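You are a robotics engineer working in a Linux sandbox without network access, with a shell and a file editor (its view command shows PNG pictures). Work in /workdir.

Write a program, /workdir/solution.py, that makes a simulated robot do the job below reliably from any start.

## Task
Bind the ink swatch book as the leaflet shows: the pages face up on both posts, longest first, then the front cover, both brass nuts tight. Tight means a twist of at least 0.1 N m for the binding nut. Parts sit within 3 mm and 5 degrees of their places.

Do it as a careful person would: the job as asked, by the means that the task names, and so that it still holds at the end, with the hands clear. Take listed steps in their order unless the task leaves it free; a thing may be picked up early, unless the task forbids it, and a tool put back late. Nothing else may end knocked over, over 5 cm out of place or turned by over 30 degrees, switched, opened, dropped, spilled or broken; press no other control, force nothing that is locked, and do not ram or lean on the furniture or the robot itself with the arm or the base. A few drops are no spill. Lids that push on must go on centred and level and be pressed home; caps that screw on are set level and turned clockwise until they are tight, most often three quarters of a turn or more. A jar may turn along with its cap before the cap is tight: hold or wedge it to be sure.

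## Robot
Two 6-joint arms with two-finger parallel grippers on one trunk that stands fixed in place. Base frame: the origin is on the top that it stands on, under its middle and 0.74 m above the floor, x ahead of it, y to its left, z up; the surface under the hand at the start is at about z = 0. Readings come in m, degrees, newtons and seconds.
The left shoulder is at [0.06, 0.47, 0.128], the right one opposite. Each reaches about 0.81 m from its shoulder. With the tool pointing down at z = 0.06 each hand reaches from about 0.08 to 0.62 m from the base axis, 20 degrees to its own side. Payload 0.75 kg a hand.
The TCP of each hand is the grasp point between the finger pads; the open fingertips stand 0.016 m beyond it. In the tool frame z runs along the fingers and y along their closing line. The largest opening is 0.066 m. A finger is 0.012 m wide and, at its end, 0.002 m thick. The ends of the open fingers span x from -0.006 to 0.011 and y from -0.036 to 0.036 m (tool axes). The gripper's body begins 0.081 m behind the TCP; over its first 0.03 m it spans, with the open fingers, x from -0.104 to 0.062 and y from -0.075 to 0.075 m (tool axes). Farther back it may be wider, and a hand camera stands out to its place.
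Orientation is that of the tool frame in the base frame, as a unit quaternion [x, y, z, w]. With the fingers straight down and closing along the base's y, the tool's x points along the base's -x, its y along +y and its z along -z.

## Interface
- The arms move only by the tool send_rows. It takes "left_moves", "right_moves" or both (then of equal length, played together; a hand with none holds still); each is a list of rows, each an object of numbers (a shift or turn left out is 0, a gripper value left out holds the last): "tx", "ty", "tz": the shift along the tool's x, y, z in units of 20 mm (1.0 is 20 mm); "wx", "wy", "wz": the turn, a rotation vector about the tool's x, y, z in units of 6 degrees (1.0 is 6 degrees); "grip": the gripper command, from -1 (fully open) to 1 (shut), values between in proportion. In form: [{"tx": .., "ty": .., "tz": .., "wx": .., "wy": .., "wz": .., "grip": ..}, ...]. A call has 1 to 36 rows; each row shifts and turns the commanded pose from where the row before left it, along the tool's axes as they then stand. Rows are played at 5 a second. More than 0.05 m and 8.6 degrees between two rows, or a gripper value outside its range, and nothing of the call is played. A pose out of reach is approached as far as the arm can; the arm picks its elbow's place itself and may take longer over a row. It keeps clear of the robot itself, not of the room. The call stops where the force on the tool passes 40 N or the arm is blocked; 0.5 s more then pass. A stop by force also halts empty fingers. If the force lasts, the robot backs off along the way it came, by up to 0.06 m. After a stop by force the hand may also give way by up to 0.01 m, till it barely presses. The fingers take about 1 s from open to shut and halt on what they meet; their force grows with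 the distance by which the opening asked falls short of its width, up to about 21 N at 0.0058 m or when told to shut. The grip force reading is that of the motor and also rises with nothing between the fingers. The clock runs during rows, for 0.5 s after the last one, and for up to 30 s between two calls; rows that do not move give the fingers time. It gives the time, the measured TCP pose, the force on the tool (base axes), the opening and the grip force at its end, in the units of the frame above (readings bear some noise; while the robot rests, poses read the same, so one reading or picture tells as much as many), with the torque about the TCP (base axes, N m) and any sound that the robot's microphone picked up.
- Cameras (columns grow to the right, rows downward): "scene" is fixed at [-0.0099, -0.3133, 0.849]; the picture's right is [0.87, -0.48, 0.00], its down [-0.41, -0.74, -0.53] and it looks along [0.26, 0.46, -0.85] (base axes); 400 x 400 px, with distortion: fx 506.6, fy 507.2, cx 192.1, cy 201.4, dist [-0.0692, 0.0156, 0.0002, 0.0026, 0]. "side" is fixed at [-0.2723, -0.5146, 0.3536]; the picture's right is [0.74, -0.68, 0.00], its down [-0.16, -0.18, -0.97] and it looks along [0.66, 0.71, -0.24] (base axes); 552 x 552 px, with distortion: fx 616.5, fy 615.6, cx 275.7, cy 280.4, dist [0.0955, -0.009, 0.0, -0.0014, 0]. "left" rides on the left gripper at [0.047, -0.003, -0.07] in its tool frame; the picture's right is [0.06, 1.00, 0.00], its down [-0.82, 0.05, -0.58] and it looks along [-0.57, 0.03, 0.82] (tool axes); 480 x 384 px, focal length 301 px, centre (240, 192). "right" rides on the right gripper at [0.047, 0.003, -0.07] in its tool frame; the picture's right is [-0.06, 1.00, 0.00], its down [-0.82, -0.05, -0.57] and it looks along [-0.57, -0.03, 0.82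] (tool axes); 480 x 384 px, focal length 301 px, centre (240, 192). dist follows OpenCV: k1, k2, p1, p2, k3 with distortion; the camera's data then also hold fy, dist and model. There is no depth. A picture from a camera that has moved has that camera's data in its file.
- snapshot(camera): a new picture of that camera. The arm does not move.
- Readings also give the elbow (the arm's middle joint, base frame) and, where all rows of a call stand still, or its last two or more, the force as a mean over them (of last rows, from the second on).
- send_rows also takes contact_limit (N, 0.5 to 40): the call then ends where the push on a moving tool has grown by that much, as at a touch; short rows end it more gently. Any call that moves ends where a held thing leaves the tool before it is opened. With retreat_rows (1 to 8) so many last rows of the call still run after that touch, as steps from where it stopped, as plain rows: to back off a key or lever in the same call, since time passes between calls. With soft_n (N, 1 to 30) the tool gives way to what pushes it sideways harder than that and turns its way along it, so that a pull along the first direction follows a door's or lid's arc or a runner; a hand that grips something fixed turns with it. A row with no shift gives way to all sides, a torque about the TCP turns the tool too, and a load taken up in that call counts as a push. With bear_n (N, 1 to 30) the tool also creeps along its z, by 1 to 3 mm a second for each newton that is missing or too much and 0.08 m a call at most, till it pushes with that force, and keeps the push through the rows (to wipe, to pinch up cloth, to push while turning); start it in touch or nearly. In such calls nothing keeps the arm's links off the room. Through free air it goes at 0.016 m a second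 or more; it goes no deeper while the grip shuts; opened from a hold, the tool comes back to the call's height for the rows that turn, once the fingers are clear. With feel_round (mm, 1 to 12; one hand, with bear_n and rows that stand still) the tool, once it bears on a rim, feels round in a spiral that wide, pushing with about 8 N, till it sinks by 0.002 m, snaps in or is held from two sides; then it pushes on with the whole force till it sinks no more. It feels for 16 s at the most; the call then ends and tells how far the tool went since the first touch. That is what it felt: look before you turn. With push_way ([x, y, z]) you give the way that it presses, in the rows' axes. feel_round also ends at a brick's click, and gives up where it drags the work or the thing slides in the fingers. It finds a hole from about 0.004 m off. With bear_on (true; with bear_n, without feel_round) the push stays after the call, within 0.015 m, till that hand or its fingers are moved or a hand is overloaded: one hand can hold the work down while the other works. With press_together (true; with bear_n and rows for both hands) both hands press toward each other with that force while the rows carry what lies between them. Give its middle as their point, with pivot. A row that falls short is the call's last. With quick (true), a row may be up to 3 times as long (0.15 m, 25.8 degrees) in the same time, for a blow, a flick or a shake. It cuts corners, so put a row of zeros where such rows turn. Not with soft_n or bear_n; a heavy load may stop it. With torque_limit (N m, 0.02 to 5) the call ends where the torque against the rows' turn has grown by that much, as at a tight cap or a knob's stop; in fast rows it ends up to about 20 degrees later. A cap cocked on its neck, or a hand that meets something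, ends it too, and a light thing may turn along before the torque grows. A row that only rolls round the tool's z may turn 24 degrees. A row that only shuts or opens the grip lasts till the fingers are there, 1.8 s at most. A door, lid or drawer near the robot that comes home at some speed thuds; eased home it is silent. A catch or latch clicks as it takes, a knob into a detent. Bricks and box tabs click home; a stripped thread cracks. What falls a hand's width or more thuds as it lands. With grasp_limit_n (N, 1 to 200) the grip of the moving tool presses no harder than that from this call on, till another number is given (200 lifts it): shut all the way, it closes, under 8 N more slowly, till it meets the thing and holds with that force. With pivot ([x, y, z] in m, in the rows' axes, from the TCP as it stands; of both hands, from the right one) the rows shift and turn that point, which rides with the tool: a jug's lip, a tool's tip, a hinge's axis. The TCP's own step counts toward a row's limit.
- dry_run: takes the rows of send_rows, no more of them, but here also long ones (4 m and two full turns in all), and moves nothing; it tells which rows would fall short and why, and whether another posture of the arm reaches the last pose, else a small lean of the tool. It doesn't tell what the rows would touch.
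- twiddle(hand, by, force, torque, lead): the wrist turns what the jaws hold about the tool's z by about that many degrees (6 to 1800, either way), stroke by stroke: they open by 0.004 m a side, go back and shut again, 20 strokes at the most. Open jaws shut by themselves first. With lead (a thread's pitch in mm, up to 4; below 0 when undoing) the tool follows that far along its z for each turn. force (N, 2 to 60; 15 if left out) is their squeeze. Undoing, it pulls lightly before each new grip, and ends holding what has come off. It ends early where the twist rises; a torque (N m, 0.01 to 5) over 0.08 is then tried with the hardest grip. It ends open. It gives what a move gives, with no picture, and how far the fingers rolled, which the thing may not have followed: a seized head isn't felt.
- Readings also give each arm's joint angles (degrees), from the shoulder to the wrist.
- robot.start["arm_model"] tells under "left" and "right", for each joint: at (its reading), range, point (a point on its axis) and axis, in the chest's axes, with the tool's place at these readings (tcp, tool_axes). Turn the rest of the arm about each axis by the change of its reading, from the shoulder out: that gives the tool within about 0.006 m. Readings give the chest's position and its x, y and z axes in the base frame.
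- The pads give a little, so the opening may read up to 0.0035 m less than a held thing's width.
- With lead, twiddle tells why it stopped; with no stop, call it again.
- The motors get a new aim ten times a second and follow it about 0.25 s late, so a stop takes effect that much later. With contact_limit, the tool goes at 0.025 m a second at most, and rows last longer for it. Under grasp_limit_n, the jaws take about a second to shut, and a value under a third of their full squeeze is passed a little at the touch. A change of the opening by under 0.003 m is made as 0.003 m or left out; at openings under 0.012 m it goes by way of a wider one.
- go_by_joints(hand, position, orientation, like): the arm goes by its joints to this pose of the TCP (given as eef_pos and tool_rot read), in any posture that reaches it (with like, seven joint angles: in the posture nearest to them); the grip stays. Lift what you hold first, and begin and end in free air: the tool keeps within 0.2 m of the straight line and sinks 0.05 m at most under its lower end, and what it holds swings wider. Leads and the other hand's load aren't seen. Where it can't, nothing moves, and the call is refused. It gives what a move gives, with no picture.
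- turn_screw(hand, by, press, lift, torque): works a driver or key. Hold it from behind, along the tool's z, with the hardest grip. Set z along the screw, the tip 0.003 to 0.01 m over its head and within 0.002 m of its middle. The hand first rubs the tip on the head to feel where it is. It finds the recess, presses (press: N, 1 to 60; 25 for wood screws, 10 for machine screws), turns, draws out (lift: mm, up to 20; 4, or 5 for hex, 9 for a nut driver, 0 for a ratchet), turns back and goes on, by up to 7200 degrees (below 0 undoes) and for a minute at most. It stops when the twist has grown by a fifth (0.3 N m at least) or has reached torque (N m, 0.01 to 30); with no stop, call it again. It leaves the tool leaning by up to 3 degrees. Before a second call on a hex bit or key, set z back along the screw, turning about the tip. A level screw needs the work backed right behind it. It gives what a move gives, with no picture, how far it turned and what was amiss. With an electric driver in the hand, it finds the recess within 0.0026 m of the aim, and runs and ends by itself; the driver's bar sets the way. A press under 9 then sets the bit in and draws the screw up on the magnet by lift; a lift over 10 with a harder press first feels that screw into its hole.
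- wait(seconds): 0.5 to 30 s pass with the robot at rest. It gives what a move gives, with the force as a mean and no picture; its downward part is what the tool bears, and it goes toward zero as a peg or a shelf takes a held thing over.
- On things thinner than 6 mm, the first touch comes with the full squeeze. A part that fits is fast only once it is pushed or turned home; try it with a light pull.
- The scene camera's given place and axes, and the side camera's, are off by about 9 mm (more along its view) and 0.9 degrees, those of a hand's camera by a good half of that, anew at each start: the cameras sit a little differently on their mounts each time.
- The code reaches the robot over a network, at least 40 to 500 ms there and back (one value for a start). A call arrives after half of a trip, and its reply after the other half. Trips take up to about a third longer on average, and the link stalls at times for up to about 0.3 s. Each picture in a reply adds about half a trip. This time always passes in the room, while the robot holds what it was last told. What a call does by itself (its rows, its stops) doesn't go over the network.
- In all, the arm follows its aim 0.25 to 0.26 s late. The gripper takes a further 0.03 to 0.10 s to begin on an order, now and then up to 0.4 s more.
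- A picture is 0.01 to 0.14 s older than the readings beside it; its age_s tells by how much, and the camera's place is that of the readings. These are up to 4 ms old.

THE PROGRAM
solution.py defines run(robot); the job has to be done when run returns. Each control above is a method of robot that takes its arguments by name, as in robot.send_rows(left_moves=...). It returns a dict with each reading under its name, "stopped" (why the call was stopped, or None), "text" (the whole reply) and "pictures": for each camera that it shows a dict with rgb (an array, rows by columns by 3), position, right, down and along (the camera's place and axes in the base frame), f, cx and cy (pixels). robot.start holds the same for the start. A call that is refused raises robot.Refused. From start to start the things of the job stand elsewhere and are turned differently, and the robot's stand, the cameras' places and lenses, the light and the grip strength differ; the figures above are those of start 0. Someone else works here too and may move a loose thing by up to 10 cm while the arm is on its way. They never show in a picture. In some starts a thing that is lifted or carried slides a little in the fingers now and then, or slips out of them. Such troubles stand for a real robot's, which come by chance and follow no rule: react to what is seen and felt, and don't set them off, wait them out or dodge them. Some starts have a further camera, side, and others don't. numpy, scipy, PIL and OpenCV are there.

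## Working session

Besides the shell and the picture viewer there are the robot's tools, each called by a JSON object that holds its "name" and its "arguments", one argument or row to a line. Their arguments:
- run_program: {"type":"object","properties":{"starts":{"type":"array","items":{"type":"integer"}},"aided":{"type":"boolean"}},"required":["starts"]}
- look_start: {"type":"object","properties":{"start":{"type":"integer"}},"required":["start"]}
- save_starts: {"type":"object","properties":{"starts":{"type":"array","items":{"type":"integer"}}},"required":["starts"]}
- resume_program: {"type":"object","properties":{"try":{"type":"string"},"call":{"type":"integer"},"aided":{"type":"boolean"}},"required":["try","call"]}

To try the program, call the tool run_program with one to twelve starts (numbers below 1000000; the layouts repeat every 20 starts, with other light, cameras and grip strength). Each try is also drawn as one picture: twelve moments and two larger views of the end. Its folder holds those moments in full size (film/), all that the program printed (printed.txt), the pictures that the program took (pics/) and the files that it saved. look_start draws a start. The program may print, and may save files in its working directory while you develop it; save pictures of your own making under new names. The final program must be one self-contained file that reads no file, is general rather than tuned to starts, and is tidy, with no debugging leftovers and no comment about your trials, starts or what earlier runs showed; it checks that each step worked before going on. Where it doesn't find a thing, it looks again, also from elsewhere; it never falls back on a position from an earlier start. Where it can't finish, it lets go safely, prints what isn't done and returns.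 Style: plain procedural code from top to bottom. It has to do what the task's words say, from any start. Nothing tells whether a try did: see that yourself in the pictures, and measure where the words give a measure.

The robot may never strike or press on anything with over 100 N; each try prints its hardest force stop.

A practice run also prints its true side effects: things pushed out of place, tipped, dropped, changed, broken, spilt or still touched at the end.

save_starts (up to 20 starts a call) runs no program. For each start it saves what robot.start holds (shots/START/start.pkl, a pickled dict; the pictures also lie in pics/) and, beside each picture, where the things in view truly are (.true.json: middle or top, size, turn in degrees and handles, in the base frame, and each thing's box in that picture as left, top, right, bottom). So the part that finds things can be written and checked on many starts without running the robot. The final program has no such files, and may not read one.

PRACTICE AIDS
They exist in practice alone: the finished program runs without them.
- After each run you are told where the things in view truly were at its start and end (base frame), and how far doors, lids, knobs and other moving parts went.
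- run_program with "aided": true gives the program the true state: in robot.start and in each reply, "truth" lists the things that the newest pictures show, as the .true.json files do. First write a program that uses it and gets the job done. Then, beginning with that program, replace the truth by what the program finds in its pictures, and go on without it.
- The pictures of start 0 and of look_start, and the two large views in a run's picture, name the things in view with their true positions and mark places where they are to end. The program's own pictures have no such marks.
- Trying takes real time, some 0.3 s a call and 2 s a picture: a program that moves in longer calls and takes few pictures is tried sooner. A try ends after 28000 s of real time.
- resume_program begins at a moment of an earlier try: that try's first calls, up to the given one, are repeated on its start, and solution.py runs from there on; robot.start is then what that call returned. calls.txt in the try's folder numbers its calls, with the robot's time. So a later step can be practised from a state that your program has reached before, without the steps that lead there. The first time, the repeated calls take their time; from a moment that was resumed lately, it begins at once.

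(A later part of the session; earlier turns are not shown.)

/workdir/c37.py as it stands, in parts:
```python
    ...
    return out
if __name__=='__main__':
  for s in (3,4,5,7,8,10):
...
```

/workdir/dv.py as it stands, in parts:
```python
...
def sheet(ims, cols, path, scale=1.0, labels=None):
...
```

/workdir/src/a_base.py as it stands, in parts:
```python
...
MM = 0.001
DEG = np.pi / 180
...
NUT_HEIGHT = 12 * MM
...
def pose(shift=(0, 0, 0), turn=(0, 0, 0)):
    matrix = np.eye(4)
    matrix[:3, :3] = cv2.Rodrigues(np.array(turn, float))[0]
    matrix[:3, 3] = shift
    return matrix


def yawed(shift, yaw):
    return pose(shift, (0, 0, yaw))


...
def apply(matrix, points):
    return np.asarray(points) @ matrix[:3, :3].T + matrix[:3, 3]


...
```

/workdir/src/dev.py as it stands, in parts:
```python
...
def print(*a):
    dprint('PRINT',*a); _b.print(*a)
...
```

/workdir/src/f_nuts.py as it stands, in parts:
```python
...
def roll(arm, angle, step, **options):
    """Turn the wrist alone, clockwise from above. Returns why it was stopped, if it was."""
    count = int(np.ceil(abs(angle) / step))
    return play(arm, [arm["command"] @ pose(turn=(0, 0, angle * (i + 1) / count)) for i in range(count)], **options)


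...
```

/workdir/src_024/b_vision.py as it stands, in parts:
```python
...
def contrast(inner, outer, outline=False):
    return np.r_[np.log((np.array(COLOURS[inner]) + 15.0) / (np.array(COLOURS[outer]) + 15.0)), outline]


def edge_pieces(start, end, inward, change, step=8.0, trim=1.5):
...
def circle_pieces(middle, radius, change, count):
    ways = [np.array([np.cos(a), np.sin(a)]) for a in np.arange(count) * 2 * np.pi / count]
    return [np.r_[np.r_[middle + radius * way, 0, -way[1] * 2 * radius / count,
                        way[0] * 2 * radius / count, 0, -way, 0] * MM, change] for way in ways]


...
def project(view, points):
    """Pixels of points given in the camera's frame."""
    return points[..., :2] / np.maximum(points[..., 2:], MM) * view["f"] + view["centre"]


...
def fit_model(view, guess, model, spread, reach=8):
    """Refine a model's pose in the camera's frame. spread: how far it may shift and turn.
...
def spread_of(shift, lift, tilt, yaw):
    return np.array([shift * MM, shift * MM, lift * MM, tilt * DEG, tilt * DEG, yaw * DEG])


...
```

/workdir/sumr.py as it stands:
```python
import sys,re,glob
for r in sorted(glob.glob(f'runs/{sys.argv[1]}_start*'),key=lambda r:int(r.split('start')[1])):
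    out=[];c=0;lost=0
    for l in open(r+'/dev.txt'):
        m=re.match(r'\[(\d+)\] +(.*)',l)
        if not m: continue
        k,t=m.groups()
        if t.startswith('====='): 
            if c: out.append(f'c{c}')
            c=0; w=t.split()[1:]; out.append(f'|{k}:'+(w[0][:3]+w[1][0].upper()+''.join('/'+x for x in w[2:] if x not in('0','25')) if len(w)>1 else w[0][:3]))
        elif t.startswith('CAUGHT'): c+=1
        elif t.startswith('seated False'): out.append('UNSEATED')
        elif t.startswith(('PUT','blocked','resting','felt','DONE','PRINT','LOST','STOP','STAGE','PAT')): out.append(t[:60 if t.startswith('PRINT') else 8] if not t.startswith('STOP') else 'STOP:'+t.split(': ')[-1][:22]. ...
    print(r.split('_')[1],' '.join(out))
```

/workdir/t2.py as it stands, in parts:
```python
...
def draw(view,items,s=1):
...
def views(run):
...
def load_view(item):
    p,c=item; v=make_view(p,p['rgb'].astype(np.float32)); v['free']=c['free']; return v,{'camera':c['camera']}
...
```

{"name": "run_program", "arguments": {
  "starts": [12,14,16,17,18,19,8,2]
}}

```text
start 12: the program ran to its end; ended at 803 s after 523 calls; force stops 0; side effects: none; picture: runs/025_start12/film.png
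truly, at the start (base frame, m): purple swatch page middle [0.368, -0.135, 0.017], turned -88.0 degrees; blue swatch page middle [0.27, 0.295, 0.017], turned -93.0 degrees; green swatch page middle [0.466, -0.135, 0.017], turned -89.0 degrees; yellow swatch page middle [0.466, 0.295, 0.017], turned -87.0 degrees; pink swatch page middle [0.27, -0.135, 0.017], turned -92.0 degrees; red swatch page middle [0.368, 0.295, 0.017], turned -91.0 degrees; front cover middle [0.468, 0.08, 0.017], turned -90.0 degrees; binding nut middle [0.393, 0.125, 0.012], turned 90.0 degrees; binding nut middle [0.393, 0.035, 0.012], turned 90.0 degrees; back cover middle [0.308, 0.08, 0.023], turned -90.0 degrees; grey project board middle [0.368, 0.08, 0.008], turned -90.0 degrees; swatch book leaflet middle [0.634, 0.061, 0.133], turned -90.0 degrees
truly, at the end (base frame, m): purple swatch page middle [0.308, 0.083, 0.011], turned -90.0 degrees; blue swatch page middle [0.309, 0.088, 0.014], turned -89.0 degrees; green swatch page middle [0.309, 0.091, 0.017], turned -89.0 degrees; yellow swatch page middle [0.309, 0.095, 0.02], turned -89.0 degrees; pink swatch page middle [0.309, 0.1, 0.023], turned -89.0 degrees; red swatch page middle [0.308, 0.104, 0.026], turned -89.0 degrees; front cover middle [0.308, 0.108, 0.029], turned -89.0 degrees; binding nut middle [0.323, 0.149, 0.037], turned 67.0 degrees; binding nut middle [0.323, 0.069, 0.037], turned 78.0 degrees; back cover middle [0.308, 0.08, 0.023], turned -90.0 degrees; grey project board middle [0.368, 0.08, 0.008], turned -90.0 degrees
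The book is bound and both nuts are tight.

start 14: the program ran to its end; ended at 730 s after 539 calls; force stops 0; side effects: none; picture: runs/025_start14/film.png
truly, at the start (base frame, m): purple swatch page middle [0.318, -0.085, 0.017], turned -88.0 degrees; blue swatch page middle [0.22, 0.345, 0.017], turned -93.0 degrees; green swatch page middle [0.416, -0.085, 0.017], turned -89.0 degrees; yellow swatch page middle [0.416, 0.345, 0.017], turned -87.0 degrees; pink swatch page middle [0.22, -0.085, 0.017], turned -92.0 degrees; red swatch page middle [0.318, 0.345, 0.017], turned -91.0 degrees; front cover middle [0.418, 0.13, 0.017], turned -90.0 degrees; binding nut middle [0.343, 0.175, 0.012], turned 90.0 degrees; binding nut middle [0.343, 0.085, 0.012], turned 90.0 degrees; grey project board middle [0.318, 0.13, 0.008], turned -90.0 degrees; back cover middle [0.258, 0.13, 0.023], turned -90.0 degrees; swatch book leaflet middle [0.586, 0.13, 0.133], turned -90.0 degrees
truly, at the end (base frame, m): purple swatch page middle [0.258, 0.134, 0.011], turned -90.0 degrees; blue swatch page middle [0.257, 0.139, 0.014], turned -90.0 degrees; green swatch page middle [0.257, 0.143, 0.017], turned -90.0 degrees; yellow swatch page middle [0.257, 0.146, 0.02], turned -90.0 degrees; pink swatch page middle [0.258, 0.15, 0.023], turned -90.0 degrees; red swatch page middle [0.258, 0.154, 0.026], turned -90.0 degrees; front cover middle [0.258, 0.159, 0.029], turned -89.0 degrees; binding nut middle [0.273, 0.199, 0.037], turned 75.0 degrees; binding nut middle [0.273, 0.119, 0.037], turned 73.0 degrees; back cover middle [0.258, 0.13, 0.023], turned -90.0 degrees; grey project board middle [0.318, 0.13, 0.008], turned -90.0 degrees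; swatch book leaflet middle [0.586, 0.13, 0.133], turned -90.0 degrees
The book is bound and both nuts are tight.

start 16: the program ran to its end; ended at 845 s after 530 calls; force stops 0; side effects: none; picture: runs/025_start16/film.png
truly, at the start (base frame, m): purple swatch page middle [0.318, -0.085, 0.017], turned -88.0 degrees; blue swatch page middle [0.22, 0.345, 0.017], turned -93.0 degrees; green swatch page middle [0.416, -0.085, 0.017], turned -89.0 degrees; yellow swatch page middle [0.416, 0.345, 0.017], turned -87.0 degrees; pink swatch page middle [0.22, -0.085, 0.017], turned -92.0 degrees; red swatch page middle [0.318, 0.345, 0.017], turned -91.0 degrees; front cover middle [0.418, 0.13, 0.017], turned -90.0 degrees; binding nut middle [0.343, 0.175, 0.012], turned 90.0 degrees; binding nut middle [0.343, 0.085, 0.012], turned 90.0 degrees; grey project board middle [0.318, 0.13, 0.008], turned -90.0 degrees; back cover middle [0.258, 0.13, 0.023], turned -90.0 degrees; swatch book leaflet middle [0.586, 0.13, 0.133], turned -90.0 degrees
truly, at the end (base frame, m): purple swatch page middle [0.258, 0.134, 0.011], turned -90.0 degrees; blue swatch page middle [0.257, 0.139, 0.014], turned -90.0 degrees; green swatch page middle [0.258, 0.142, 0.017], turned -90.0 degrees; yellow swatch page middle [0.258, 0.146, 0.02], turned -90.0 degrees; pink swatch page middle [0.258, 0.15, 0.023], turned -90.0 degrees; red swatch page middle [0.258, 0.154, 0.026], turned -90.0 degrees; front cover middle [0.259, 0.159, 0.029], turned -90.0 degrees; binding nut middle [0.273, 0.199, 0.037], turned 74.0 degrees; binding nut middle [0.273, 0.119, 0.037], turned 74.0 degrees; back cover middle [0.258, 0.13, 0.023], turned -90.0 degrees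; grey project board middle [0.318, 0.13, 0.008], turned -90.0 degrees; swatch book leaflet middle [0.586, 0.13, 0.133], turned -90.0 degrees
The book is bound and both nuts are tight.

start 17: the program ran to its end; ended at 665 s after 479 calls; force stops 0; side effects: none; picture: runs/025_start17/film.png
truly, at the start (base frame, m): purple swatch page middle [0.318, -0.085, 0.017], turned -88.0 degrees; blue swatch page middle [0.22, 0.345, 0.017], turned -93.0 degrees; green swatch page middle [0.416, -0.085, 0.017], turned -89.0 degrees; yellow swatch page middle [0.416, 0.345, 0.017], turned -87.0 degrees; pink swatch page middle [0.22, -0.085, 0.017], turned -92.0 degrees; red swatch page middle [0.318, 0.345, 0.017], turned -91.0 degrees; front cover middle [0.418, 0.13, 0.017], turned -90.0 degrees; binding nut middle [0.343, 0.175, 0.012], turned 90.0 degrees; binding nut middle [0.343, 0.085, 0.012], turned 90.0 degrees; grey project board middle [0.318, 0.13, 0.008], turned -90.0 degrees; back cover middle [0.258, 0.13, 0.023], turned -90.0 degrees; swatch book leaflet middle [0.586, 0.13, 0.133], turned -90.0 degrees
truly, at the end (base frame, m): purple swatch page middle [0.258, 0.135, 0.011], turned -90.0 degrees; blue swatch page middle [0.259, 0.139, 0.014], turned -90.0 degrees; green swatch page middle [0.259, 0.144, 0.017], turned -90.0 degrees; yellow swatch page middle [0.258, 0.147, 0.02], turned -90.0 degrees; pink swatch page middle [0.258, 0.151, 0.023], turned -90.0 degrees; red swatch page middle [0.259, 0.155, 0.026], turned -90.0 degrees; front cover middle [0.258, 0.16, 0.029], turned -90.0 degrees; binding nut middle [0.33, 0.183, 0.018], turned 60.0 degrees; binding nut middle [0.273, 0.2, 0.037], turned 78.0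 degrees; back cover middle [0.258, 0.131, 0.023], turned -90.0 degrees; grey project board middle [0.318, 0.131, 0.008], turned -90.0 degrees; swatch book leaflet middle [0.586, 0.13, 0.133], turned -90.0 degrees
Stopped: the nut was not found. Not done: second nut, last check of the nuts.

start 18: the program ran to its end; ended at 652 s after 517 calls; force stops 0; side effects: none; picture: runs/025_start18/film.png
truly, at the start (base frame, m): purple swatch page middle [0.318, -0.085, 0.017], turned -88.0 degrees; blue swatch page middle [0.22, 0.345, 0.017], turned -93.0 degrees; green swatch page middle [0.416, -0.085, 0.017], turned -89.0 degrees; yellow swatch page middle [0.416, 0.345, 0.017], turned -87.0 degrees; pink swatch page middle [0.22, -0.085, 0.017], turned -92.0 degrees; red swatch page middle [0.318, 0.345, 0.017], turned -91.0 degrees; front cover middle [0.418, 0.13, 0.017], turned -90.0 degrees; binding nut middle [0.343, 0.175, 0.012], turned 90.0 degrees; binding nut middle [0.343, 0.085, 0.012], turned 90.0 degrees; grey project board middle [0.318, 0.13, 0.008], turned -90.0 degrees; back cover middle [0.258, 0.13, 0.023], turned -90.0 degrees; swatch book leaflet middle [0.586, 0.13, 0.133], turned -90.0 degrees
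truly, at the end (base frame, m): purple swatch page middle [0.258, 0.134, 0.011], turned -90.0 degrees; blue swatch page middle [0.258, 0.138, 0.014], turned -90.0 degrees; green swatch page middle [0.258, 0.142, 0.017], turned -90.0 degrees; yellow swatch page middle [0.258, 0.146, 0.02], turned -90.0 degrees; pink swatch page middle [0.258, 0.15, 0.023], turned -90.0 degrees; red swatch page middle [0.259, 0.154, 0.026], turned -90.0 degrees; front cover middle [0.258, 0.159, 0.029], turned -90.0 degrees; binding nut middle [0.273, 0.199, 0.037], turned 68.0 degrees; binding nut middle [0.273, 0.119, 0.037], turned 73.0 degrees; back cover middle [0.258, 0.13, 0.023], turned -90.0 degrees; grey project board middle [0.318, 0.129, 0.008], turned -90.0 degrees; swatch book leaflet middle [0.586, 0.13, 0.133], turned -90.0 degrees
The book is bound and both nuts are tight.

start 19: the program ran to its end; ended at 648 s after 556 calls; force stops 0; side effects: none; picture: runs/025_start19/film.png
truly, at the start (base frame, m): purple swatch page middle [0.318, -0.085, 0.017], turned -88.0 degrees; blue swatch page middle [0.22, 0.345, 0.017], turned -93.0 degrees; green swatch page middle [0.416, -0.085, 0.017], turned -89.0 degrees; yellow swatch page middle [0.416, 0.345, 0.017], turned -87.0 degrees; pink swatch page middle [0.22, -0.085, 0.017], turned -92.0 degrees; red swatch page middle [0.318, 0.345, 0.017], turned -91.0 degrees; front cover middle [0.418, 0.13, 0.017], turned -90.0 degrees; binding nut middle [0.343, 0.175, 0.012], turned 90.0 degrees; binding nut middle [0.343, 0.085, 0.012], turned 90.0 degrees; grey project board middle [0.318, 0.13, 0.008], turned -90.0 degrees; back cover middle [0.258, 0.13, 0.023], turned -90.0 degrees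; swatch book leaflet middle [0.586, 0.13, 0.133], turned -90.0 degrees
truly, at the end (base frame, m): purple swatch page middle [0.258, 0.134, 0.011], turned -90.0 degrees; blue swatch page middle [0.258, 0.139, 0.014], turned -90.0 degrees; green swatch page middle [0.258, 0.143, 0.017], turned -90.0 degrees; yellow swatch page middle [0.258, 0.147, 0.02], turned -89.0 degrees; pink swatch page middle [0.258, 0.151, 0.023], turned -89.0 degrees; red swatch page middle [0.258, 0.155, 0.026], turned -89.0 degrees; front cover middle [0.257, 0.159, 0.029], turned -90.0 degrees; binding nut middle [0.273, 0.2, 0.037], turned 75.0 degrees; binding nut middle [0.273, 0.12, 0.037], turned 69.0 degrees; back cover middle [0.258, 0.13, 0.023], turned -90.0 degrees; grey project board middle [0.318, 0.13, 0.008], turned -90.0 degrees; swatch book leaflet middle [0.586, 0.13, 0.133], turned -90.0 degrees
The book is bound and both nuts are tight.

start 8: the program ran to its end; ended at 729 s after 518 calls; force stops 0; side effects: none; picture: runs/025_start8/film.png
truly, at the start (base frame, m): purple swatch page middle [0.318, -0.085, 0.017], turned -88.0 degrees; blue swatch page middle [0.22, 0.345, 0.017], turned -93.0 degrees; green swatch page middle [0.416, -0.085, 0.017], turned -89.0 degrees; yellow swatch page middle [0.416, 0.345, 0.017], turned -87.0 degrees; pink swatch page middle [0.22, -0.085, 0.017], turned -92.0 degrees; red swatch page middle [0.318, 0.345, 0.017], turned -91.0 degrees; front cover middle [0.418, 0.13, 0.017], turned -90.0 degrees; binding nut middle [0.343, 0.175, 0.012], turned 90.0 degrees; binding nut middle [0.355, 0.11, 0.012], turned 29.0 degrees; grey project board middle [0.318, 0.13, 0.008], turned -90.0 degrees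; back cover middle [0.258, 0.13, 0.023], turned -90.0 degrees; swatch book leaflet middle [0.586, 0.13, 0.133], turned -90.0 degrees
truly, at the end (base frame, m): purple swatch page middle [0.257, 0.135, 0.011], turned -90.0 degrees; blue swatch page middle [0.256, 0.139, 0.014], turned -90.0 degrees; green swatch page middle [0.256, 0.143, 0.017], turned -90.0 degrees; yellow swatch page middle [0.257, 0.147, 0.02], turned -89.0 degrees; pink swatch page middle [0.257, 0.151, 0.023], turned -90.0 degrees; red swatch page middle [0.257, 0.155, 0.026], turned -90.0 degrees; front cover middle [0.257, 0.16, 0.029], turned -90.0 degrees; binding nut middle [0.272, 0.2, 0.037], turned 75.0 degrees; binding nut middle [0.272, 0.12, 0.037], turned 16.0 degrees; back cover middle [0.257, 0.131, 0.023], turned -90.0 degrees; grey project board middle [0.317, 0.131, 0.008], turned -90.0 degrees; swatch book leaflet middle [0.586, 0.13, 0.133], turned -90.0 degrees
The book is bound and both nuts are tight.

start 2: the program ran to its end; ended at 834 s after 603 calls; force stops 0; side effects: none; picture: runs/025_start2/film.png
truly, at the start (base frame, m): purple swatch page middle [0.318, -0.135, 0.017], turned -88.0 degrees; blue swatch page middle [0.22, 0.295, 0.017], turned -93.0 degrees; green swatch page middle [0.416, -0.135, 0.017], turned -89.0 degrees; yellow swatch page middle [0.416, 0.295, 0.017], turned -87.0 degrees; pink swatch page middle [0.22, -0.135, 0.017], turned -92.0 degrees; red swatch page middle [0.318, 0.295, 0.017], turned -91.0 degrees; front cover middle [0.418, 0.08, 0.017], turned -90.0 degrees; binding nut middle [0.343, 0.125, 0.012], turned 90.0 degrees; binding nut middle [0.343, 0.035, 0.012], turned 90.0 degrees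; grey project board middle [0.318, 0.08, 0.008], turned -90.0 degrees; back cover middle [0.258, 0.08, 0.023], turned -90.0 degrees; swatch book leaflet middle [0.586, 0.08, 0.133], turned -90.0 degrees
truly, at the end (base frame, m): purple swatch page middle [0.259, 0.082, 0.011], turned -90.0 degrees; blue swatch page middle [0.259, 0.086, 0.014], turned -90.0 degrees; green swatch page middle [0.259, 0.089, 0.017], turned -90.0 degrees; yellow swatch page middle [0.258, 0.093, 0.02], turned -90.0 degrees; pink swatch page middle [0.259, 0.097, 0.023], turned -90.0 degrees; red swatch page middle [0.259, 0.101, 0.026], turned -90.0 degrees; front cover middle [0.259, 0.106, 0.029], turned -90.0 degrees; binding nut middle [0.274, 0.147, 0.037], turned 73.0 degrees; binding nut middle [0.274, 0.067, 0.037], turned 74.0 degrees; grey project board middle [0.318, 0.078, 0.008], turned -90.0 degrees; back cover middle [0.259, 0.078, 0.023], turned -90.0 degrees; swatch book leaflet middle [0.586, 0.08, 0.133], turned -90.0 degrees
The book is bound and both nuts are tight.
```

```bash
cd /workdir; python3 sumr.py 025; awk -F'[][]' '$2>=330 && $2<=400' runs/025_start17/dev.txt | grep -v "grid" | cut -c1-140 | head -60
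```

```text
start2 |21:purR c1 |105:bluL/10 |145:greR |192:yelL c1 |232:pinL c2 |276:redL c4 |342:covL c2 |397:nutL |483:nutL |576:rec |589:rec PRINT The book is bound and both nuts are tight.
start8 |21:purL c1 |69:bluL/10 c1 |113:greR c1 |179:yelL |214:pinL |246:redL |282:covL |312:nutL |398:nutL |490:rec |504:rec PRINT The book is bound and both nuts are tight.
start12 |21:purR |80:bluL c2 |129:greR c2 |179:yelL |213:pinL |246:redL |276:covL |310:nutL |402:nutL |495:rec |509:rec PRINT The book is bound and both nuts are tight.
start14 |21:purL |88:bluL/10 |128:greR |180:yelL c1 |225:pinL |259:redL |291:covL |321:nutL |408:nutL c2 |510:rec |523:rec PRINT The book is bound and both nuts are tight.
start16 |21:purL |65:bluL/10 |102:greR c2 |165:greL |169:yelL |203:pinL |237:redL c1 |277:covL UNSEATED |307:covL |322:nutL |329:nutL |417:nutL |502:rec |515:rec PRINT The book is bound and both nuts are tight.
start17 |21:purL |69:bluL/10 |110:greR |164:yelL c1 |207:pinL |244:redL |274:covL UNSEATED |304:covL |321:nutL STOP:the_held_thing_left_th |337:nutL |434:nutL |449:nutL PRINT Stopped: the nut was not found. Not done: second nut, 
start18 |21:purL |67:bluL/10 |104:greR |158:yelL |201:pinL |231:redL |263:covL UNSEATED |291:covL |306:nutL |396:nutL |488:rec |502:rec PRINT The book is bound and both nuts are tight.
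start19 |21:purL c1 |76:bluL/10 c2 |127:greR |181:yelL c1 |222:pinL |254:redL c1 |295:covL |327:nutL |417:nutL c5 |529:rec |542:rec PRINT The book is bound and both nuts are tight.
[330]     see nut 34 0.94 26 26 [-0.33  0.17 -0.72 -0.04 -0.4  -0.  ]
[331]   grasp miss [ 0.44 -0.32 -0.5 ]
[332]   gap 0.0224
[333] STOP stopped in row 7 (left hand): the held thing left the tool; the commanded pose is now the 
[337]    score 0.92
[337]     see nut 33 0.92 24 26 [ 1.03  0.65 -1.54  0.03  0.01  0.  ]
[337]    score 0.5
[337]     see nut 17 0.47 13 26 [-0.44 -4.82 -9.47 -0.   -0.   -0.  ]
[337]    score 0.45
[337]     see nut 20 0.57 16 25 [-3.21  0.31  1.07  0.01 -0.   -0.  ]
[337]    score 0.41
[337]     see nut 12 0.33 9 26 [-2.47  0.2   4.81 -0.02 -0.02 -0.  ]
[337] FOUND nut [127.21  84.83  12.  ] 0.0 0.0
[337] ===== nut left 0
[341]    score 0.85
[341]     see nut 35 0.97 25 26 [ 0.13 -0.27  0.84 -0.09 -0.01  0.  ]
[343]     see nut 35 0.97 25 26 [-0.37  0.22 -1.03 -0.08 -0.2   0.  ]
[346]     see nut 33 0.92 23 26 [-0.06 -0.23 -0.23 -0.14 -0.26  0.  ]
[347]   grasp miss [ 1.42 -0.48  0.6 ]
[348]   gap 0.0224
[350]     see nut 24 0.86 20 22 [-0.65  0.13 -0.2  -0.1  -0.26 -0.  ]
[353]     see nut 25 0.89 21 22 [ 0.09 -0.05  0.15 -0.07 -0.22  0.  ]
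[353]   nut 0 [-0.48  0.93 14.73] [-2.04  0.17  7.14] [-1.1, 2.1, -0.4]
[355]     see nut 27 0.96 21 22 [-0.03  0.06  0.04 -0.04 -0.12  0.  ]
[355]   nut 0 [-1.72 -1.45  8.85] [-2.09  0.12  7.1 ] [-1.2, 0.9, 0.5]
[357]     see nut 25 0.93 20 22 [ 0.14 -0.04  0.18 -0.1  -0.32  0.  ]
[357]   nut 0 [1.75 0.83 6.32] [-1.94  0.11  6.92] [0.5, -1.4, 1.0]
[359]     see nut 26 0.93 20 22 [-0.12  0.04 -0.18 -0.08 -0.27  0.  ]
[359]   nut 0 [ 0.28 -0.11  2.08] [-2.06  0.11  7.11] [0.3, -0.4, 1.7]
[361]     see nut 26 0.93 20 22 [-0.05  0.02 -0.04 -0.05 -0.19  0.  ]
[361]   nut 0 [ 0.61  0.29 -2.43] [-2.12  0.12  7.15] [0.2, -0.5, 2.2]
[363]     see nut 26 0.93 21 23 [ 0.05 -0.02  0.1  -0.07 -0.18  0.  ]
[363]   nut 0 [-0.32  0.87 -3.63] [-2.07  0.12  7.05] [0.5, -0.1, 1.9]
[365]     see nut 34 0.94 25 26 [-0.1   0.57 -0.3  -0.03 -0.23  0.  ]
[375]     see nut 31 0.86 24 26 [ 0.07  0.21  0.25  0.13 -0.37 -0.  ]
[375]    centre [-0.66 -0.69  0.89] [13.07 15.21 41.25]
[377]   stroke 41.3 False -145 0.0224 [-0.7, 0.0, 0.8] [-0.09, 0.01, 0.04] [-0.93 -0.67 44.2 ]
[380]     see nut 33 0.92 24 26 [-0.58  0.23 -0.67  0.1  -0.16 -0.  ]
[380]    centre [-1.45 -0.73 -0.49] [12.42 15.23 40.59]
[382]   stroke 40.6 False -144 0.0224 [-1.2, 0.3, 0.5] [-0.16, -0.05, 0.1] [-1.6  -0.48 43.52]
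[385]     see nut 28 0.78 21 26 [-0.51  0.14 -1.01  0.09 -0.18  0.  ]
[385]    centre [-0.97 -0.45 -0.87] [12.49 15.14 39.57]
[387]   stroke 39.6 False -145 0.0224 [0.1, -0.1, 0.4] [-0.16, -0.07, 0.06] [-1.75  0.35 42.63]
[390]     see nut 33 0.92 24 26 [-0.68  0.19 -0.41  0.1  -0.25  0.  ]
[390]    centre [-1.69 -0.77 -1.26] [12.32 15.19 39.16]
[391]    centre [0.01 0.11 1.59] [12.32 15.19 39.16]
[393]   stroke 39.2 False -145 0.0221 [1.4, -2.5, -1.2] [0.15, -0.01, 0.06] [-0.73  1.52 46.66]
[396]     see nut 31 0.86 23 26 [-0.02  0.11 -0.14  0.01 -0.16  0.  ]
[396]    centre [0.5  1.47 2.82] [12.98 15.11 39.02]
[397]    centre [-0.3   0.9  -0.45] [12.98 15.11 39.02]
[399]   stroke 39.0 False -145 0.0221 [-0.6, 2.1, 0.6] [-0.08, 0.0, 0.08] [-1.5   1.   43.07]
```

```bash
cd /workdir && python3 - <<'E'
exec(open('t2.py').read())
V=views('025_start17')
ks=[k for k in V if k in (337,) or k>=434][:12]
sheet([V[k][0]['rgb'] for k in ks],4,'v/a.png',0.8,ks)
E
awk -F'[][]' '$2>=434 && $2<=480' runs/025_start17/dev.txt | grep -v "grid" | grep -v score| cut -c1-120 | head -50
```

```text
[434]     see nut 18 0.5 13 26 [ 3.88 -3.52 -5.37  0.02  0.03 -0.  ]
[434]     see nut 16 0.44 11 26 [ 0.68  0.75  1.74 -0.01 -0.05  0.  ]
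[434]     see nut 26 0.72 19 26 [-3.74 -2.39  6.97 -0.03 -0.06 -0.  ]
[434]     see nut 17 0.47 12 26 [-0.91 -1.4  -0.67 -0.01 -0.03  0.  ]
[434] FOUND nut [21.84  1.54 12.  ] 0.0 0.0
[434] ===== nut left 0
[438]     see nut 20 0.56 17 26 [ 0.37 -1.93  4.48 -0.01 -0.06  0.  ]
[438]     see nut 12 0.33 10 26 [ 1.96  0.24  7.82 -0.    0.   -0.  ]
[438]     see nut 13 0.36 9 26 [ 3.52  1.59  3.05 -0.05  0.04 -0.  ]
[438]     see nut 13 0.36 9 26 [-1.91  0.46 -4.68 -0.04 -0.05 -0.  ]
[441]     see nut 32 0.89 22 26 [ 1.33  8.63 24.97 -0.01  0.05  0.  ]
[441]     see nut 23 0.64 17 26 [-1.03 -2.38 -6.16  0.   -0.04  0.  ]
[441]     see nut 23 0.64 17 26 [ 6.76 -2.   -5.23  0.02 -0.03  0.  ]
[441]     see nut 12 0.33 8 26 [-2.22  2.45  5.91 -0.02 -0.04  0.  ]
[443]     see nut 12 0.33 6 26 [-0.46 -4.07  5.92 -0.01 -0.01 -0.  ]
[443]     see nut 13 0.36 8 26 [-6.35 -0.13 -1.69  0.01 -0.03  0.  ]
[443]     see nut 14 0.39 8 26 [-0.91  4.23  2.98 -0.02 -0.01  0.  ]
[443]     see nut 14 0.45 11 24 [ 2.   -0.06 -8.6   0.01 -0.01 -0.  ]
[445]     see nut 15 0.42 10 26 [-1.85 -0.99 -6.51 -0.01  0.01  0.  ]
[445]     see nut 14 0.39 11 26 [-0.08  0.32  0.76 -0.02  0.04  0.  ]
[445]     see nut 12 0.33 8 26 [ 1.94 -5.88 -1.96  0.01  0.01 -0.  ]
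[445]     see nut 10 0.28 8 26 [ 2.76  1.    2.15  0.03 -0.    0.  ]
[447]     see nut 21 0.58 14 26 [1.4  0.68 0.53 0.02 0.01 0.  ]
[447]     see nut 15 0.42 7 26 [ 4.98  2.24 -1.57  0.03  0.02 -0.  ]
[447]     see nut 22 0.61 14 26 [-3.67 -4.82  7.73 -0.02 -0.06  0.  ]
[447]     see nut 20 0.56 13 26 [ 4.04  3.13 -5.77  0.   -0.01 -0.  ]
[449]     see nut 27 0.75 20 26 [-3.12  4.11  8.98 -0.   -0.03  0.  ]
[449]     see nut 19 0.53 15 26 [ 0.82  0.77  0.8   0.02 -0.02 -0.  ]
[449]     see nut 15 0.42 10 26 [-0.55 -2.01  0.63  0.01 -0.   -0.  ]
[449]     see nut 20 0.56 15 26 [ 1.64 -3.34 -4.39 -0.02  0.   -0.  ]
[449] FOUND nut [23.57  0.76 12.  ] 0.0 0.0
[449] ===== nut left 0
[453]     see nut 13 0.36 9 26 [ -6.14  -1.35 -12.36  -0.01  -0.04  -0.  ]
[453]     see nut 17 0.47 14 26 [ 1.11 -1.92  8.04 -0.06 -0.05 -0.  ]
[453]     see nut 14 0.39 9 26 [-0.6   0.07  1.39  0.06 -0.04 -0.  ]
[453]     see nut 10 0.28 8 26 [0.22 2.18 0.23 0.01 0.03 0.  ]
[456]     see nut 32 0.89 22 26 [ 0.75  6.47 23.37 -0.06  0.05  0.  ]
[456]     see nut 16 0.46 11 25 [ 0.52 -4.15 -9.76  0.01 -0.01  0.  ]
[456]     see nut 11 0.31 8 26 [-0.09 -0.24  0.45 -0.01 -0.04 -0.  ]
[456]     see nut 16 0.46 11 25 [ 6.17 -5.43 -8.02  0.   -0.01  0.  ]
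[458]     see nut 16 0.44 9 26 [  5.97  -0.35 -11.92  -0.02   0.01   0.  ]
[458]     see nut 9 0.25 6 26 [-6.94 -3.15  0.74  0.    0.   -0.  ]
[458]     see nut 11 0.33 9 25 [-5.68  0.44 -1.87 -0.   -0.01  0.  ]
[458]     see nut 15 0.42 9 26 [ 2.82 -3.52 -3.99  0.01  0.02  0.  ]
[460]     see nut 12 0.33 9 26 [-0.02 -0.15 -0.09 -0.02 -0.    0.  ]
[460]     see nut 17 0.47 11 26 [-0.05 -0.36 -0.66 -0.02  0.04 -0.  ]
[460]     see nut 11 0.31 8 26 [0.96 0.72 1.33 0.01 0.01 0.  ]
[460]     see nut 11 0.31 9 26 [ -0.48  -4.77 -10.97  -0.01  -0.01  -0.  ]
[462]     see nut 21 0.58 14 26 [ 1.26  0.55  0.24  0.02 -0.01  0.  ]
[462]     see nut 19 0.53 14 26 [ 0.88 -0.36 -0.31 -0.02 -0.05  0.  ]
```

View /workdir/v/a.png

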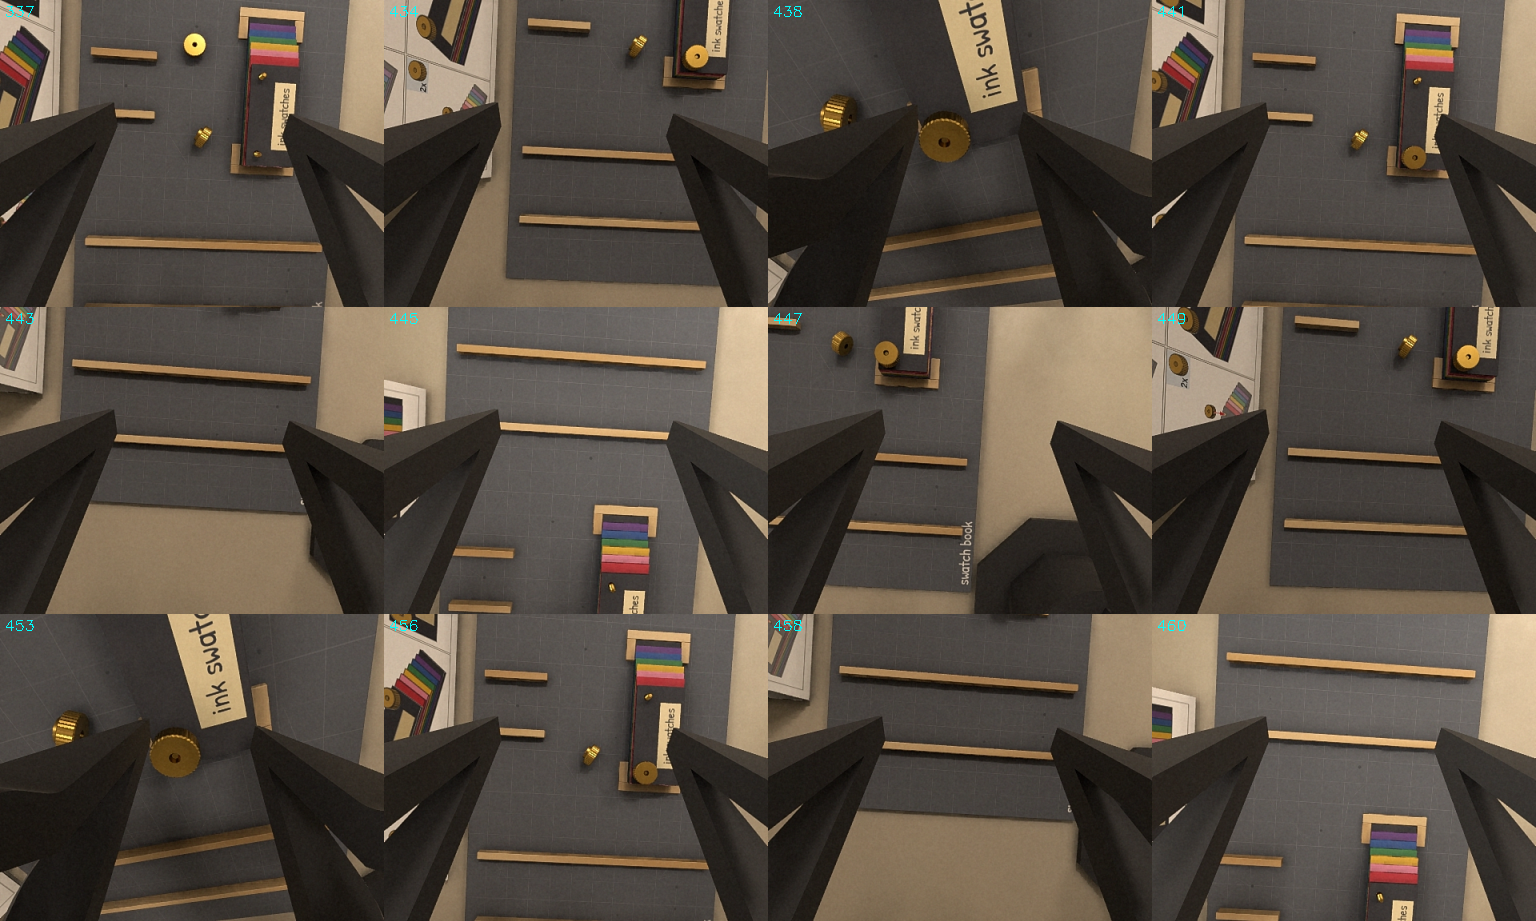

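```bash
cd /workdir; python3 - <<'E'
exec(open('t2.py').read())
V=views('025_start17')
ims=[];ks=[]
for k in V:
    if k in(337,434,438,447,453,341,343):
        p,c=V[k]; v,a=load_view(V[k]); q=project(v,apply(inv(c['camera']),np.array([[.029,.072,.012]])))[0].astype(int)
        print(k,q)
        r=50 if k in(438,453) else 25
        if q.min()>r and q[0]<480-r and q[1]<384-r: ims.append(cv2.resize(p['rgb'][q[1]-r:q[1]+r,q[0]-r:q[0]+r],(380,380),interpolation=cv2.INTER_CUBIC)); ks.append(k)
sheet(ims,4,'v/a.png',1,ks)
E
ls shots/0; python3 -c "
import json;d=json.load(open('/workdir/shots/0/pics/000_scene.true.json'));print([t for t in (d if isinstance(d,list) else d['things']) if 'nut' in str(t)][0])"; awk -F'[][]' '$2>=319 && $2<=330' runs/025_start16/dev.txt | grep "FOUND\|=====\|see" | cut -c1-120
```

```text
337 [251 170]
341 [313 265]
343 [323 303]
434 [315  56]
438 [ 89 146]
447 [92 43]
453 [ 88 148]
pics
start.pkl
{'name': 'binding nut', 'centre': [0.343, 0.175, 0.012], 'size': [0.024, 0.024, 0.012], 'yaw': 90.0, 'tilt': 0, 'foot_top_z': [0.006, 0.018], 'box': [220, 157, 232, 169]}
[319]     see cover 50 0.89 13 16 [ 0.52  0.61  0.34 -2.43 -0.41  0.04]
[322]     see nut 33 0.92 25 26 [-0.89  0.97  1.16  0.01  0.02  0.  ]
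[322]     see nut 36 1.0 26 26 [ 0.98  0.59 -4.06 -0.01  0.01 -0.  ]
[322]     see nut 17 0.47 10 26 [ 0.38 -2.27 -6.14 -0.   -0.03  0.  ]
[322]     see nut 16 0.44 11 26 [-7.58  5.43 13.07 -0.03 -0.01  0.  ]
[322] FOUND nut [36.59 84.75 12.  ] 0.0 0.0
[322] FOUND nut [126.41  85.01  12.  ] 0.0 0.0
[322] ===== nut left 0
[329]     see nut 33 0.92 25 26 [-1.1  -0.9   2.35  0.    0.04 -0.  ]
[329]     see nut 34 0.94 25 26 [ 0.94  0.61  0.45 -0.02 -0.05  0.  ]
[329]     see nut 17 0.47 12 26 [ 0.56 -2.6  -5.88 -0.01 -0.04  0.  ]
[329]     see nut 17 0.47 13 26 [-7.69  6.22 13.93 -0.03 -0.02  0.  ]
[329] FOUND nut [-34.56 144.12  12.  ] 0.0 0.0
[329] FOUND nut [126.65  85.11  12.  ] 0.0 0.0
[329] ===== nut left 0
```

View /workdir/v/a.png

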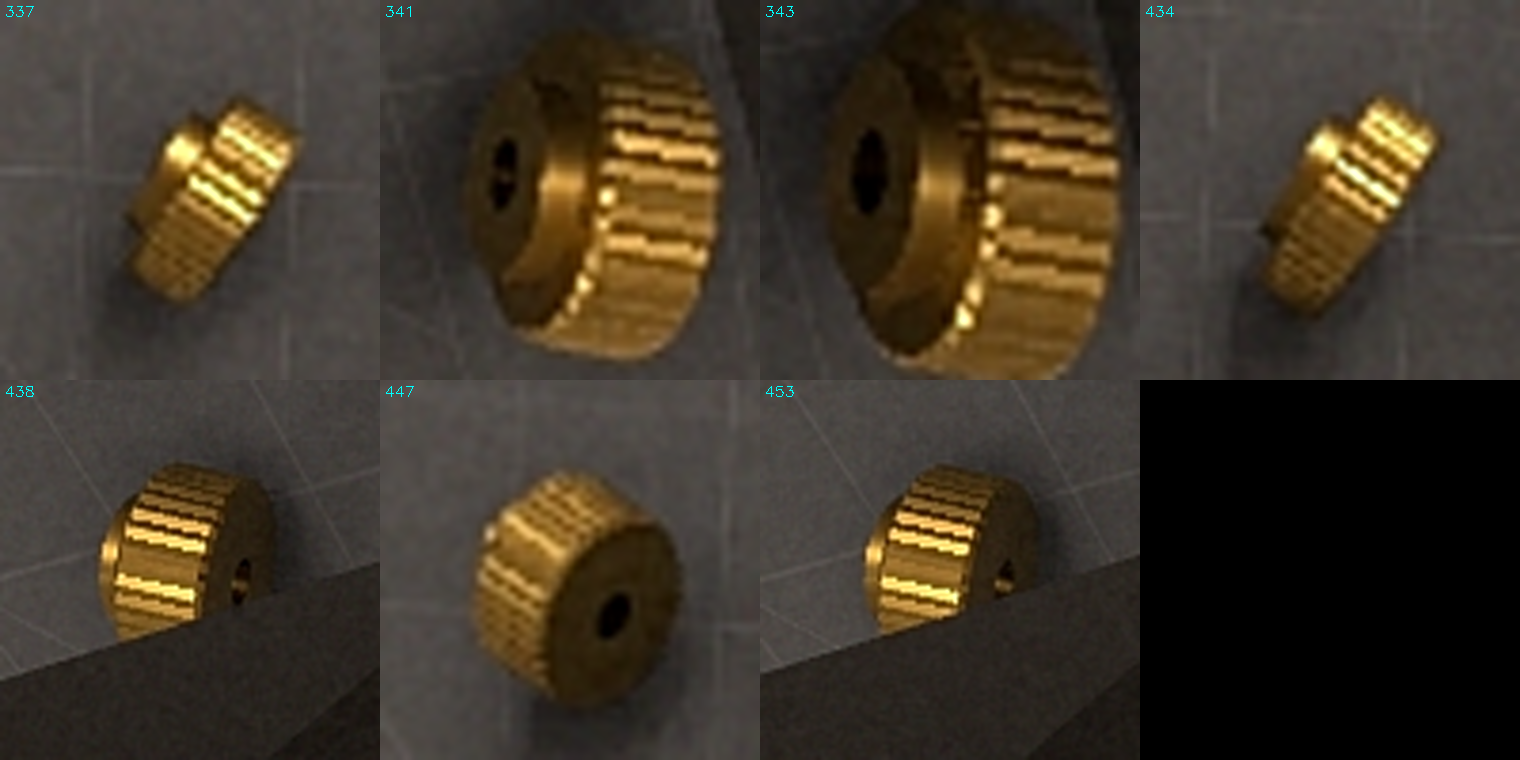

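```bash
cd /workdir && cat > n1.py <<'E'
exec(open('t2.py').read())
BOSS=7.3; WALL=9.0; CH=np.array([0.55,0.15,-0.7,0])
def nut_outline(placed,change=None):
    change=CH if change is None else change
    ways = np.array([(np.cos(a), np.sin(a), 0) for a in np.arange(0, 360, 15) * DEG])
    drums = [np.vstack([radius * ways + (0, 0, z) for z in ends])
             for radius, ends in ((11.75, (0, -WALL)), (BOSS, (-WALL, -12)))]
    flats = [(points[:, :2] / points[:, 2:] * placed[2, 3] / MM).astype(np.float32)
             for points in (apply(placed, drum * MM) for drum in drums)]
    hulls = [cv2.convexHull(flat, returnPoints=False).ravel() for flat in flats]
    pieces = []
    for k in (0, 1):
        for i, j in zip(hulls[k], np.roll(hulls[k], 1)):
            covered = cv2.pointPolygonTest(flats[1 - k][hulls[1 - k]], ((flats[k][i] + flats[k][j]) / 2).tolist(), False) > 0
            if norm(flats[k][i] - flats[k][j]) > 1 and not covered:
                inward = drums[k].mean(axis=0) - (drums[k][i] + drums[k][j]) / 2
                pieces += edge_pieces(drums[k][i], drums[k][j], inward / norm(inward), change, 3.0, 0)
    eye = inv(placed)[:3, 3]
    n=len(pieces)
    if abs(eye[2] + NUT_HEIGHT / 2) > 0.3 * norm(eye):
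        bore = np.array(circle_pieces(np.zeros(2), 2.7, contrast("hole", "brass", True), 12))
        bore[:, 2] = 0 if eye[2] > 0 else -NUT_HEIGHT
        pieces += list(bore)
    return np.array(pieces)
LIES=[('up',pose((0,0,.012)),spread_of(6,1.5,.3,.3)),('down',pose((0,0,0),(np.pi,0,0)),spread_of(6,1.5,.3,.3))]
LIES+=[('e%d'%y,yawed((0,0,.01165),y*DEG)@pose(turn=(0,np.pi/2,0))@pose((0,0,.005)),np.array([1.5*MM,6*MM,6*MM,12*DEG,.5*DEG,.3*DEG])) for y in range(0,360,30)]
def lies(view,camera,spot,change=None):
    out=[]
    for n,lie,spread in LIES:
        placed=inv(camera)@pose(spot)@lie
        for radius in (16,8,4):
            m=nut_outline(placed,change)
            placed,pieces,matched=fit_model(view,placed,m,spread,radius)
        out.append((matched.mean(),n,placed,m,matched.sum()))
    return sorted(out,key=lambda o:-o[0])
if __name__=='__main__':
    V=views('025_start17'); ims=[]
    for k,spot in [(341,(29,72)),(343,(29,72)),(438,(29,72)),(337,(29,72)),(447,(29,72)),(434,(29,72)),(341,(127,85)),(325,(37,85))]:
        if k not in V: print(k,'none'); continue
        v,a=load_view(V[k]); spot=np.r_[spot,0]*MM
        for ch in (None,contrast("brass","board",True)):
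            t=time.time(); o=lies(v,a['camera'],spot+(.002,-.002,0),ch)
            P=a['camera']@o[0][2]
            print(k,[(n,round(float(s),2)) for s,n,*_ in o[:5]],P[:3,3]/MM,P[:3,2],round(time.time()-t,2))
        o=lies(v,a['camera'],spot)
        q=project(v,o[0][2][:3,3]).astype(int); im=draw(v,[(o[0][2],o[0][3])],4); im=np.pad(im,((200,200),(200,200),(0,0)))
        ims.append(im[q[1]*4:q[1]*4+400,q[0]*4:q[0]*4+400])
    sheet(ims,4,'v/a.png',0.9)
E
python3 n1.py
```

```text
341 [('e240', 0.97), ('e270', 0.97), ('e0', 0.71), ('e150', 0.67), ('e330', 0.61)] [25.02 66.59 10.2 ] [-0.5  -0.86  0.  ] 0.39
341 [('e270', 0.72), ('e330', 0.69), ('e300', 0.69), ('e240', 0.64), ('down', 0.62)] [22.   58.92 12.69] [ 0.06 -1.    0.01] 0.35
343 [('e240', 0.95), ('e150', 0.8), ('e330', 0.73), ('e120', 0.65), ('e60', 0.64)] [25.   66.91 10.38] [-0.51 -0.86 -0.  ] 0.38
343 [('e150', 0.81), ('e30', 0.73), ('e330', 0.73), ('e300', 0.67), ('e0', 0.66)] [24.88 70.34 11.85] [-0.93  0.37  0.  ] 0.34
438 [('e210', 0.96), ('e240', 0.88), ('e30', 0.64), ('e60', 0.64), ('e270', 0.62)] [26.26 67.53 11.74] [-0.53 -0.85  0.  ] 0.35
438 [('e210', 0.92), ('e240', 0.92), ('e120', 0.67), ('e330', 0.64), ('e90', 0.6)] [26.69 66.68 12.85] [-0.51 -0.86  0.  ] 0.36
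337 [('e210', 0.93), ('e240', 0.93), ('e270', 0.93), ('e60', 0.73), ('e30', 0.63)] [26.53 66.72 12.95] [-0.5  -0.87 -0.  ] 0.37
337 [('e210', 0.87), ('e240', 0.87), ('e270', 0.87), ('e60', 0.73), ('e120', 0.66)] [27.05 66.75 10.9 ] [-0.52 -0.86  0.02] 0.35
447 [('e180', 1.0), ('e240', 1.0), ('e270', 1.0), ('e300', 1.0), ('e210', 0.98)] [26.02 67.96 10.3 ] [-0.5  -0.87 -0.01] 0.39
447 [('e240', 0.93), ('e210', 0.9), ('e270', 0.9), ('e30', 0.8), ('e60', 0.8)] [26.24 68.28  9.47] [-0.45 -0.89  0.01] 0.43
434 [('e270', 0.9), ('e240', 0.87), ('e180', 0.83), ('e210', 0.83), ('e60', 0.67)] [24.65 67.24 13.67] [-0.5  -0.86 -0.01] 0.4
434 [('e210', 0.79), ('e240', 0.79), ('e270', 0.79), ('e60', 0.62), ('e90', 0.62)] [25.72 66.85  9.24] [-0.5  -0.87  0.01] 0.41
341 [('up', 0.95), ('down', 0.71), ('e120', 0.52), ('e0', 0.46), ('e30', 0.45)] [126.79  84.67  11.28] [-0.  0.  1.] 0.39
341 [('up', 0.93), ('down', 0.71), ('e270', 0.59), ('e210', 0.56), ('e150', 0.55)] [127.3   84.59  12.73] [0. 0. 1.] 0.39
325 [('up', 0.93), ('down', 0.76), ('e150', 0.5), ('e0', 0.47), ('e90', 0.45)] [36.77 84.71 11.4 ] [-0.  0.  1.] 0.38
325 [('up', 0.86), ('down', 0.76), ('e210', 0.66), ('e240', 0.55), ('e150', 0.53)] [36.96 84.62 11.93] [-0.  0.  1.] 0.39
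```

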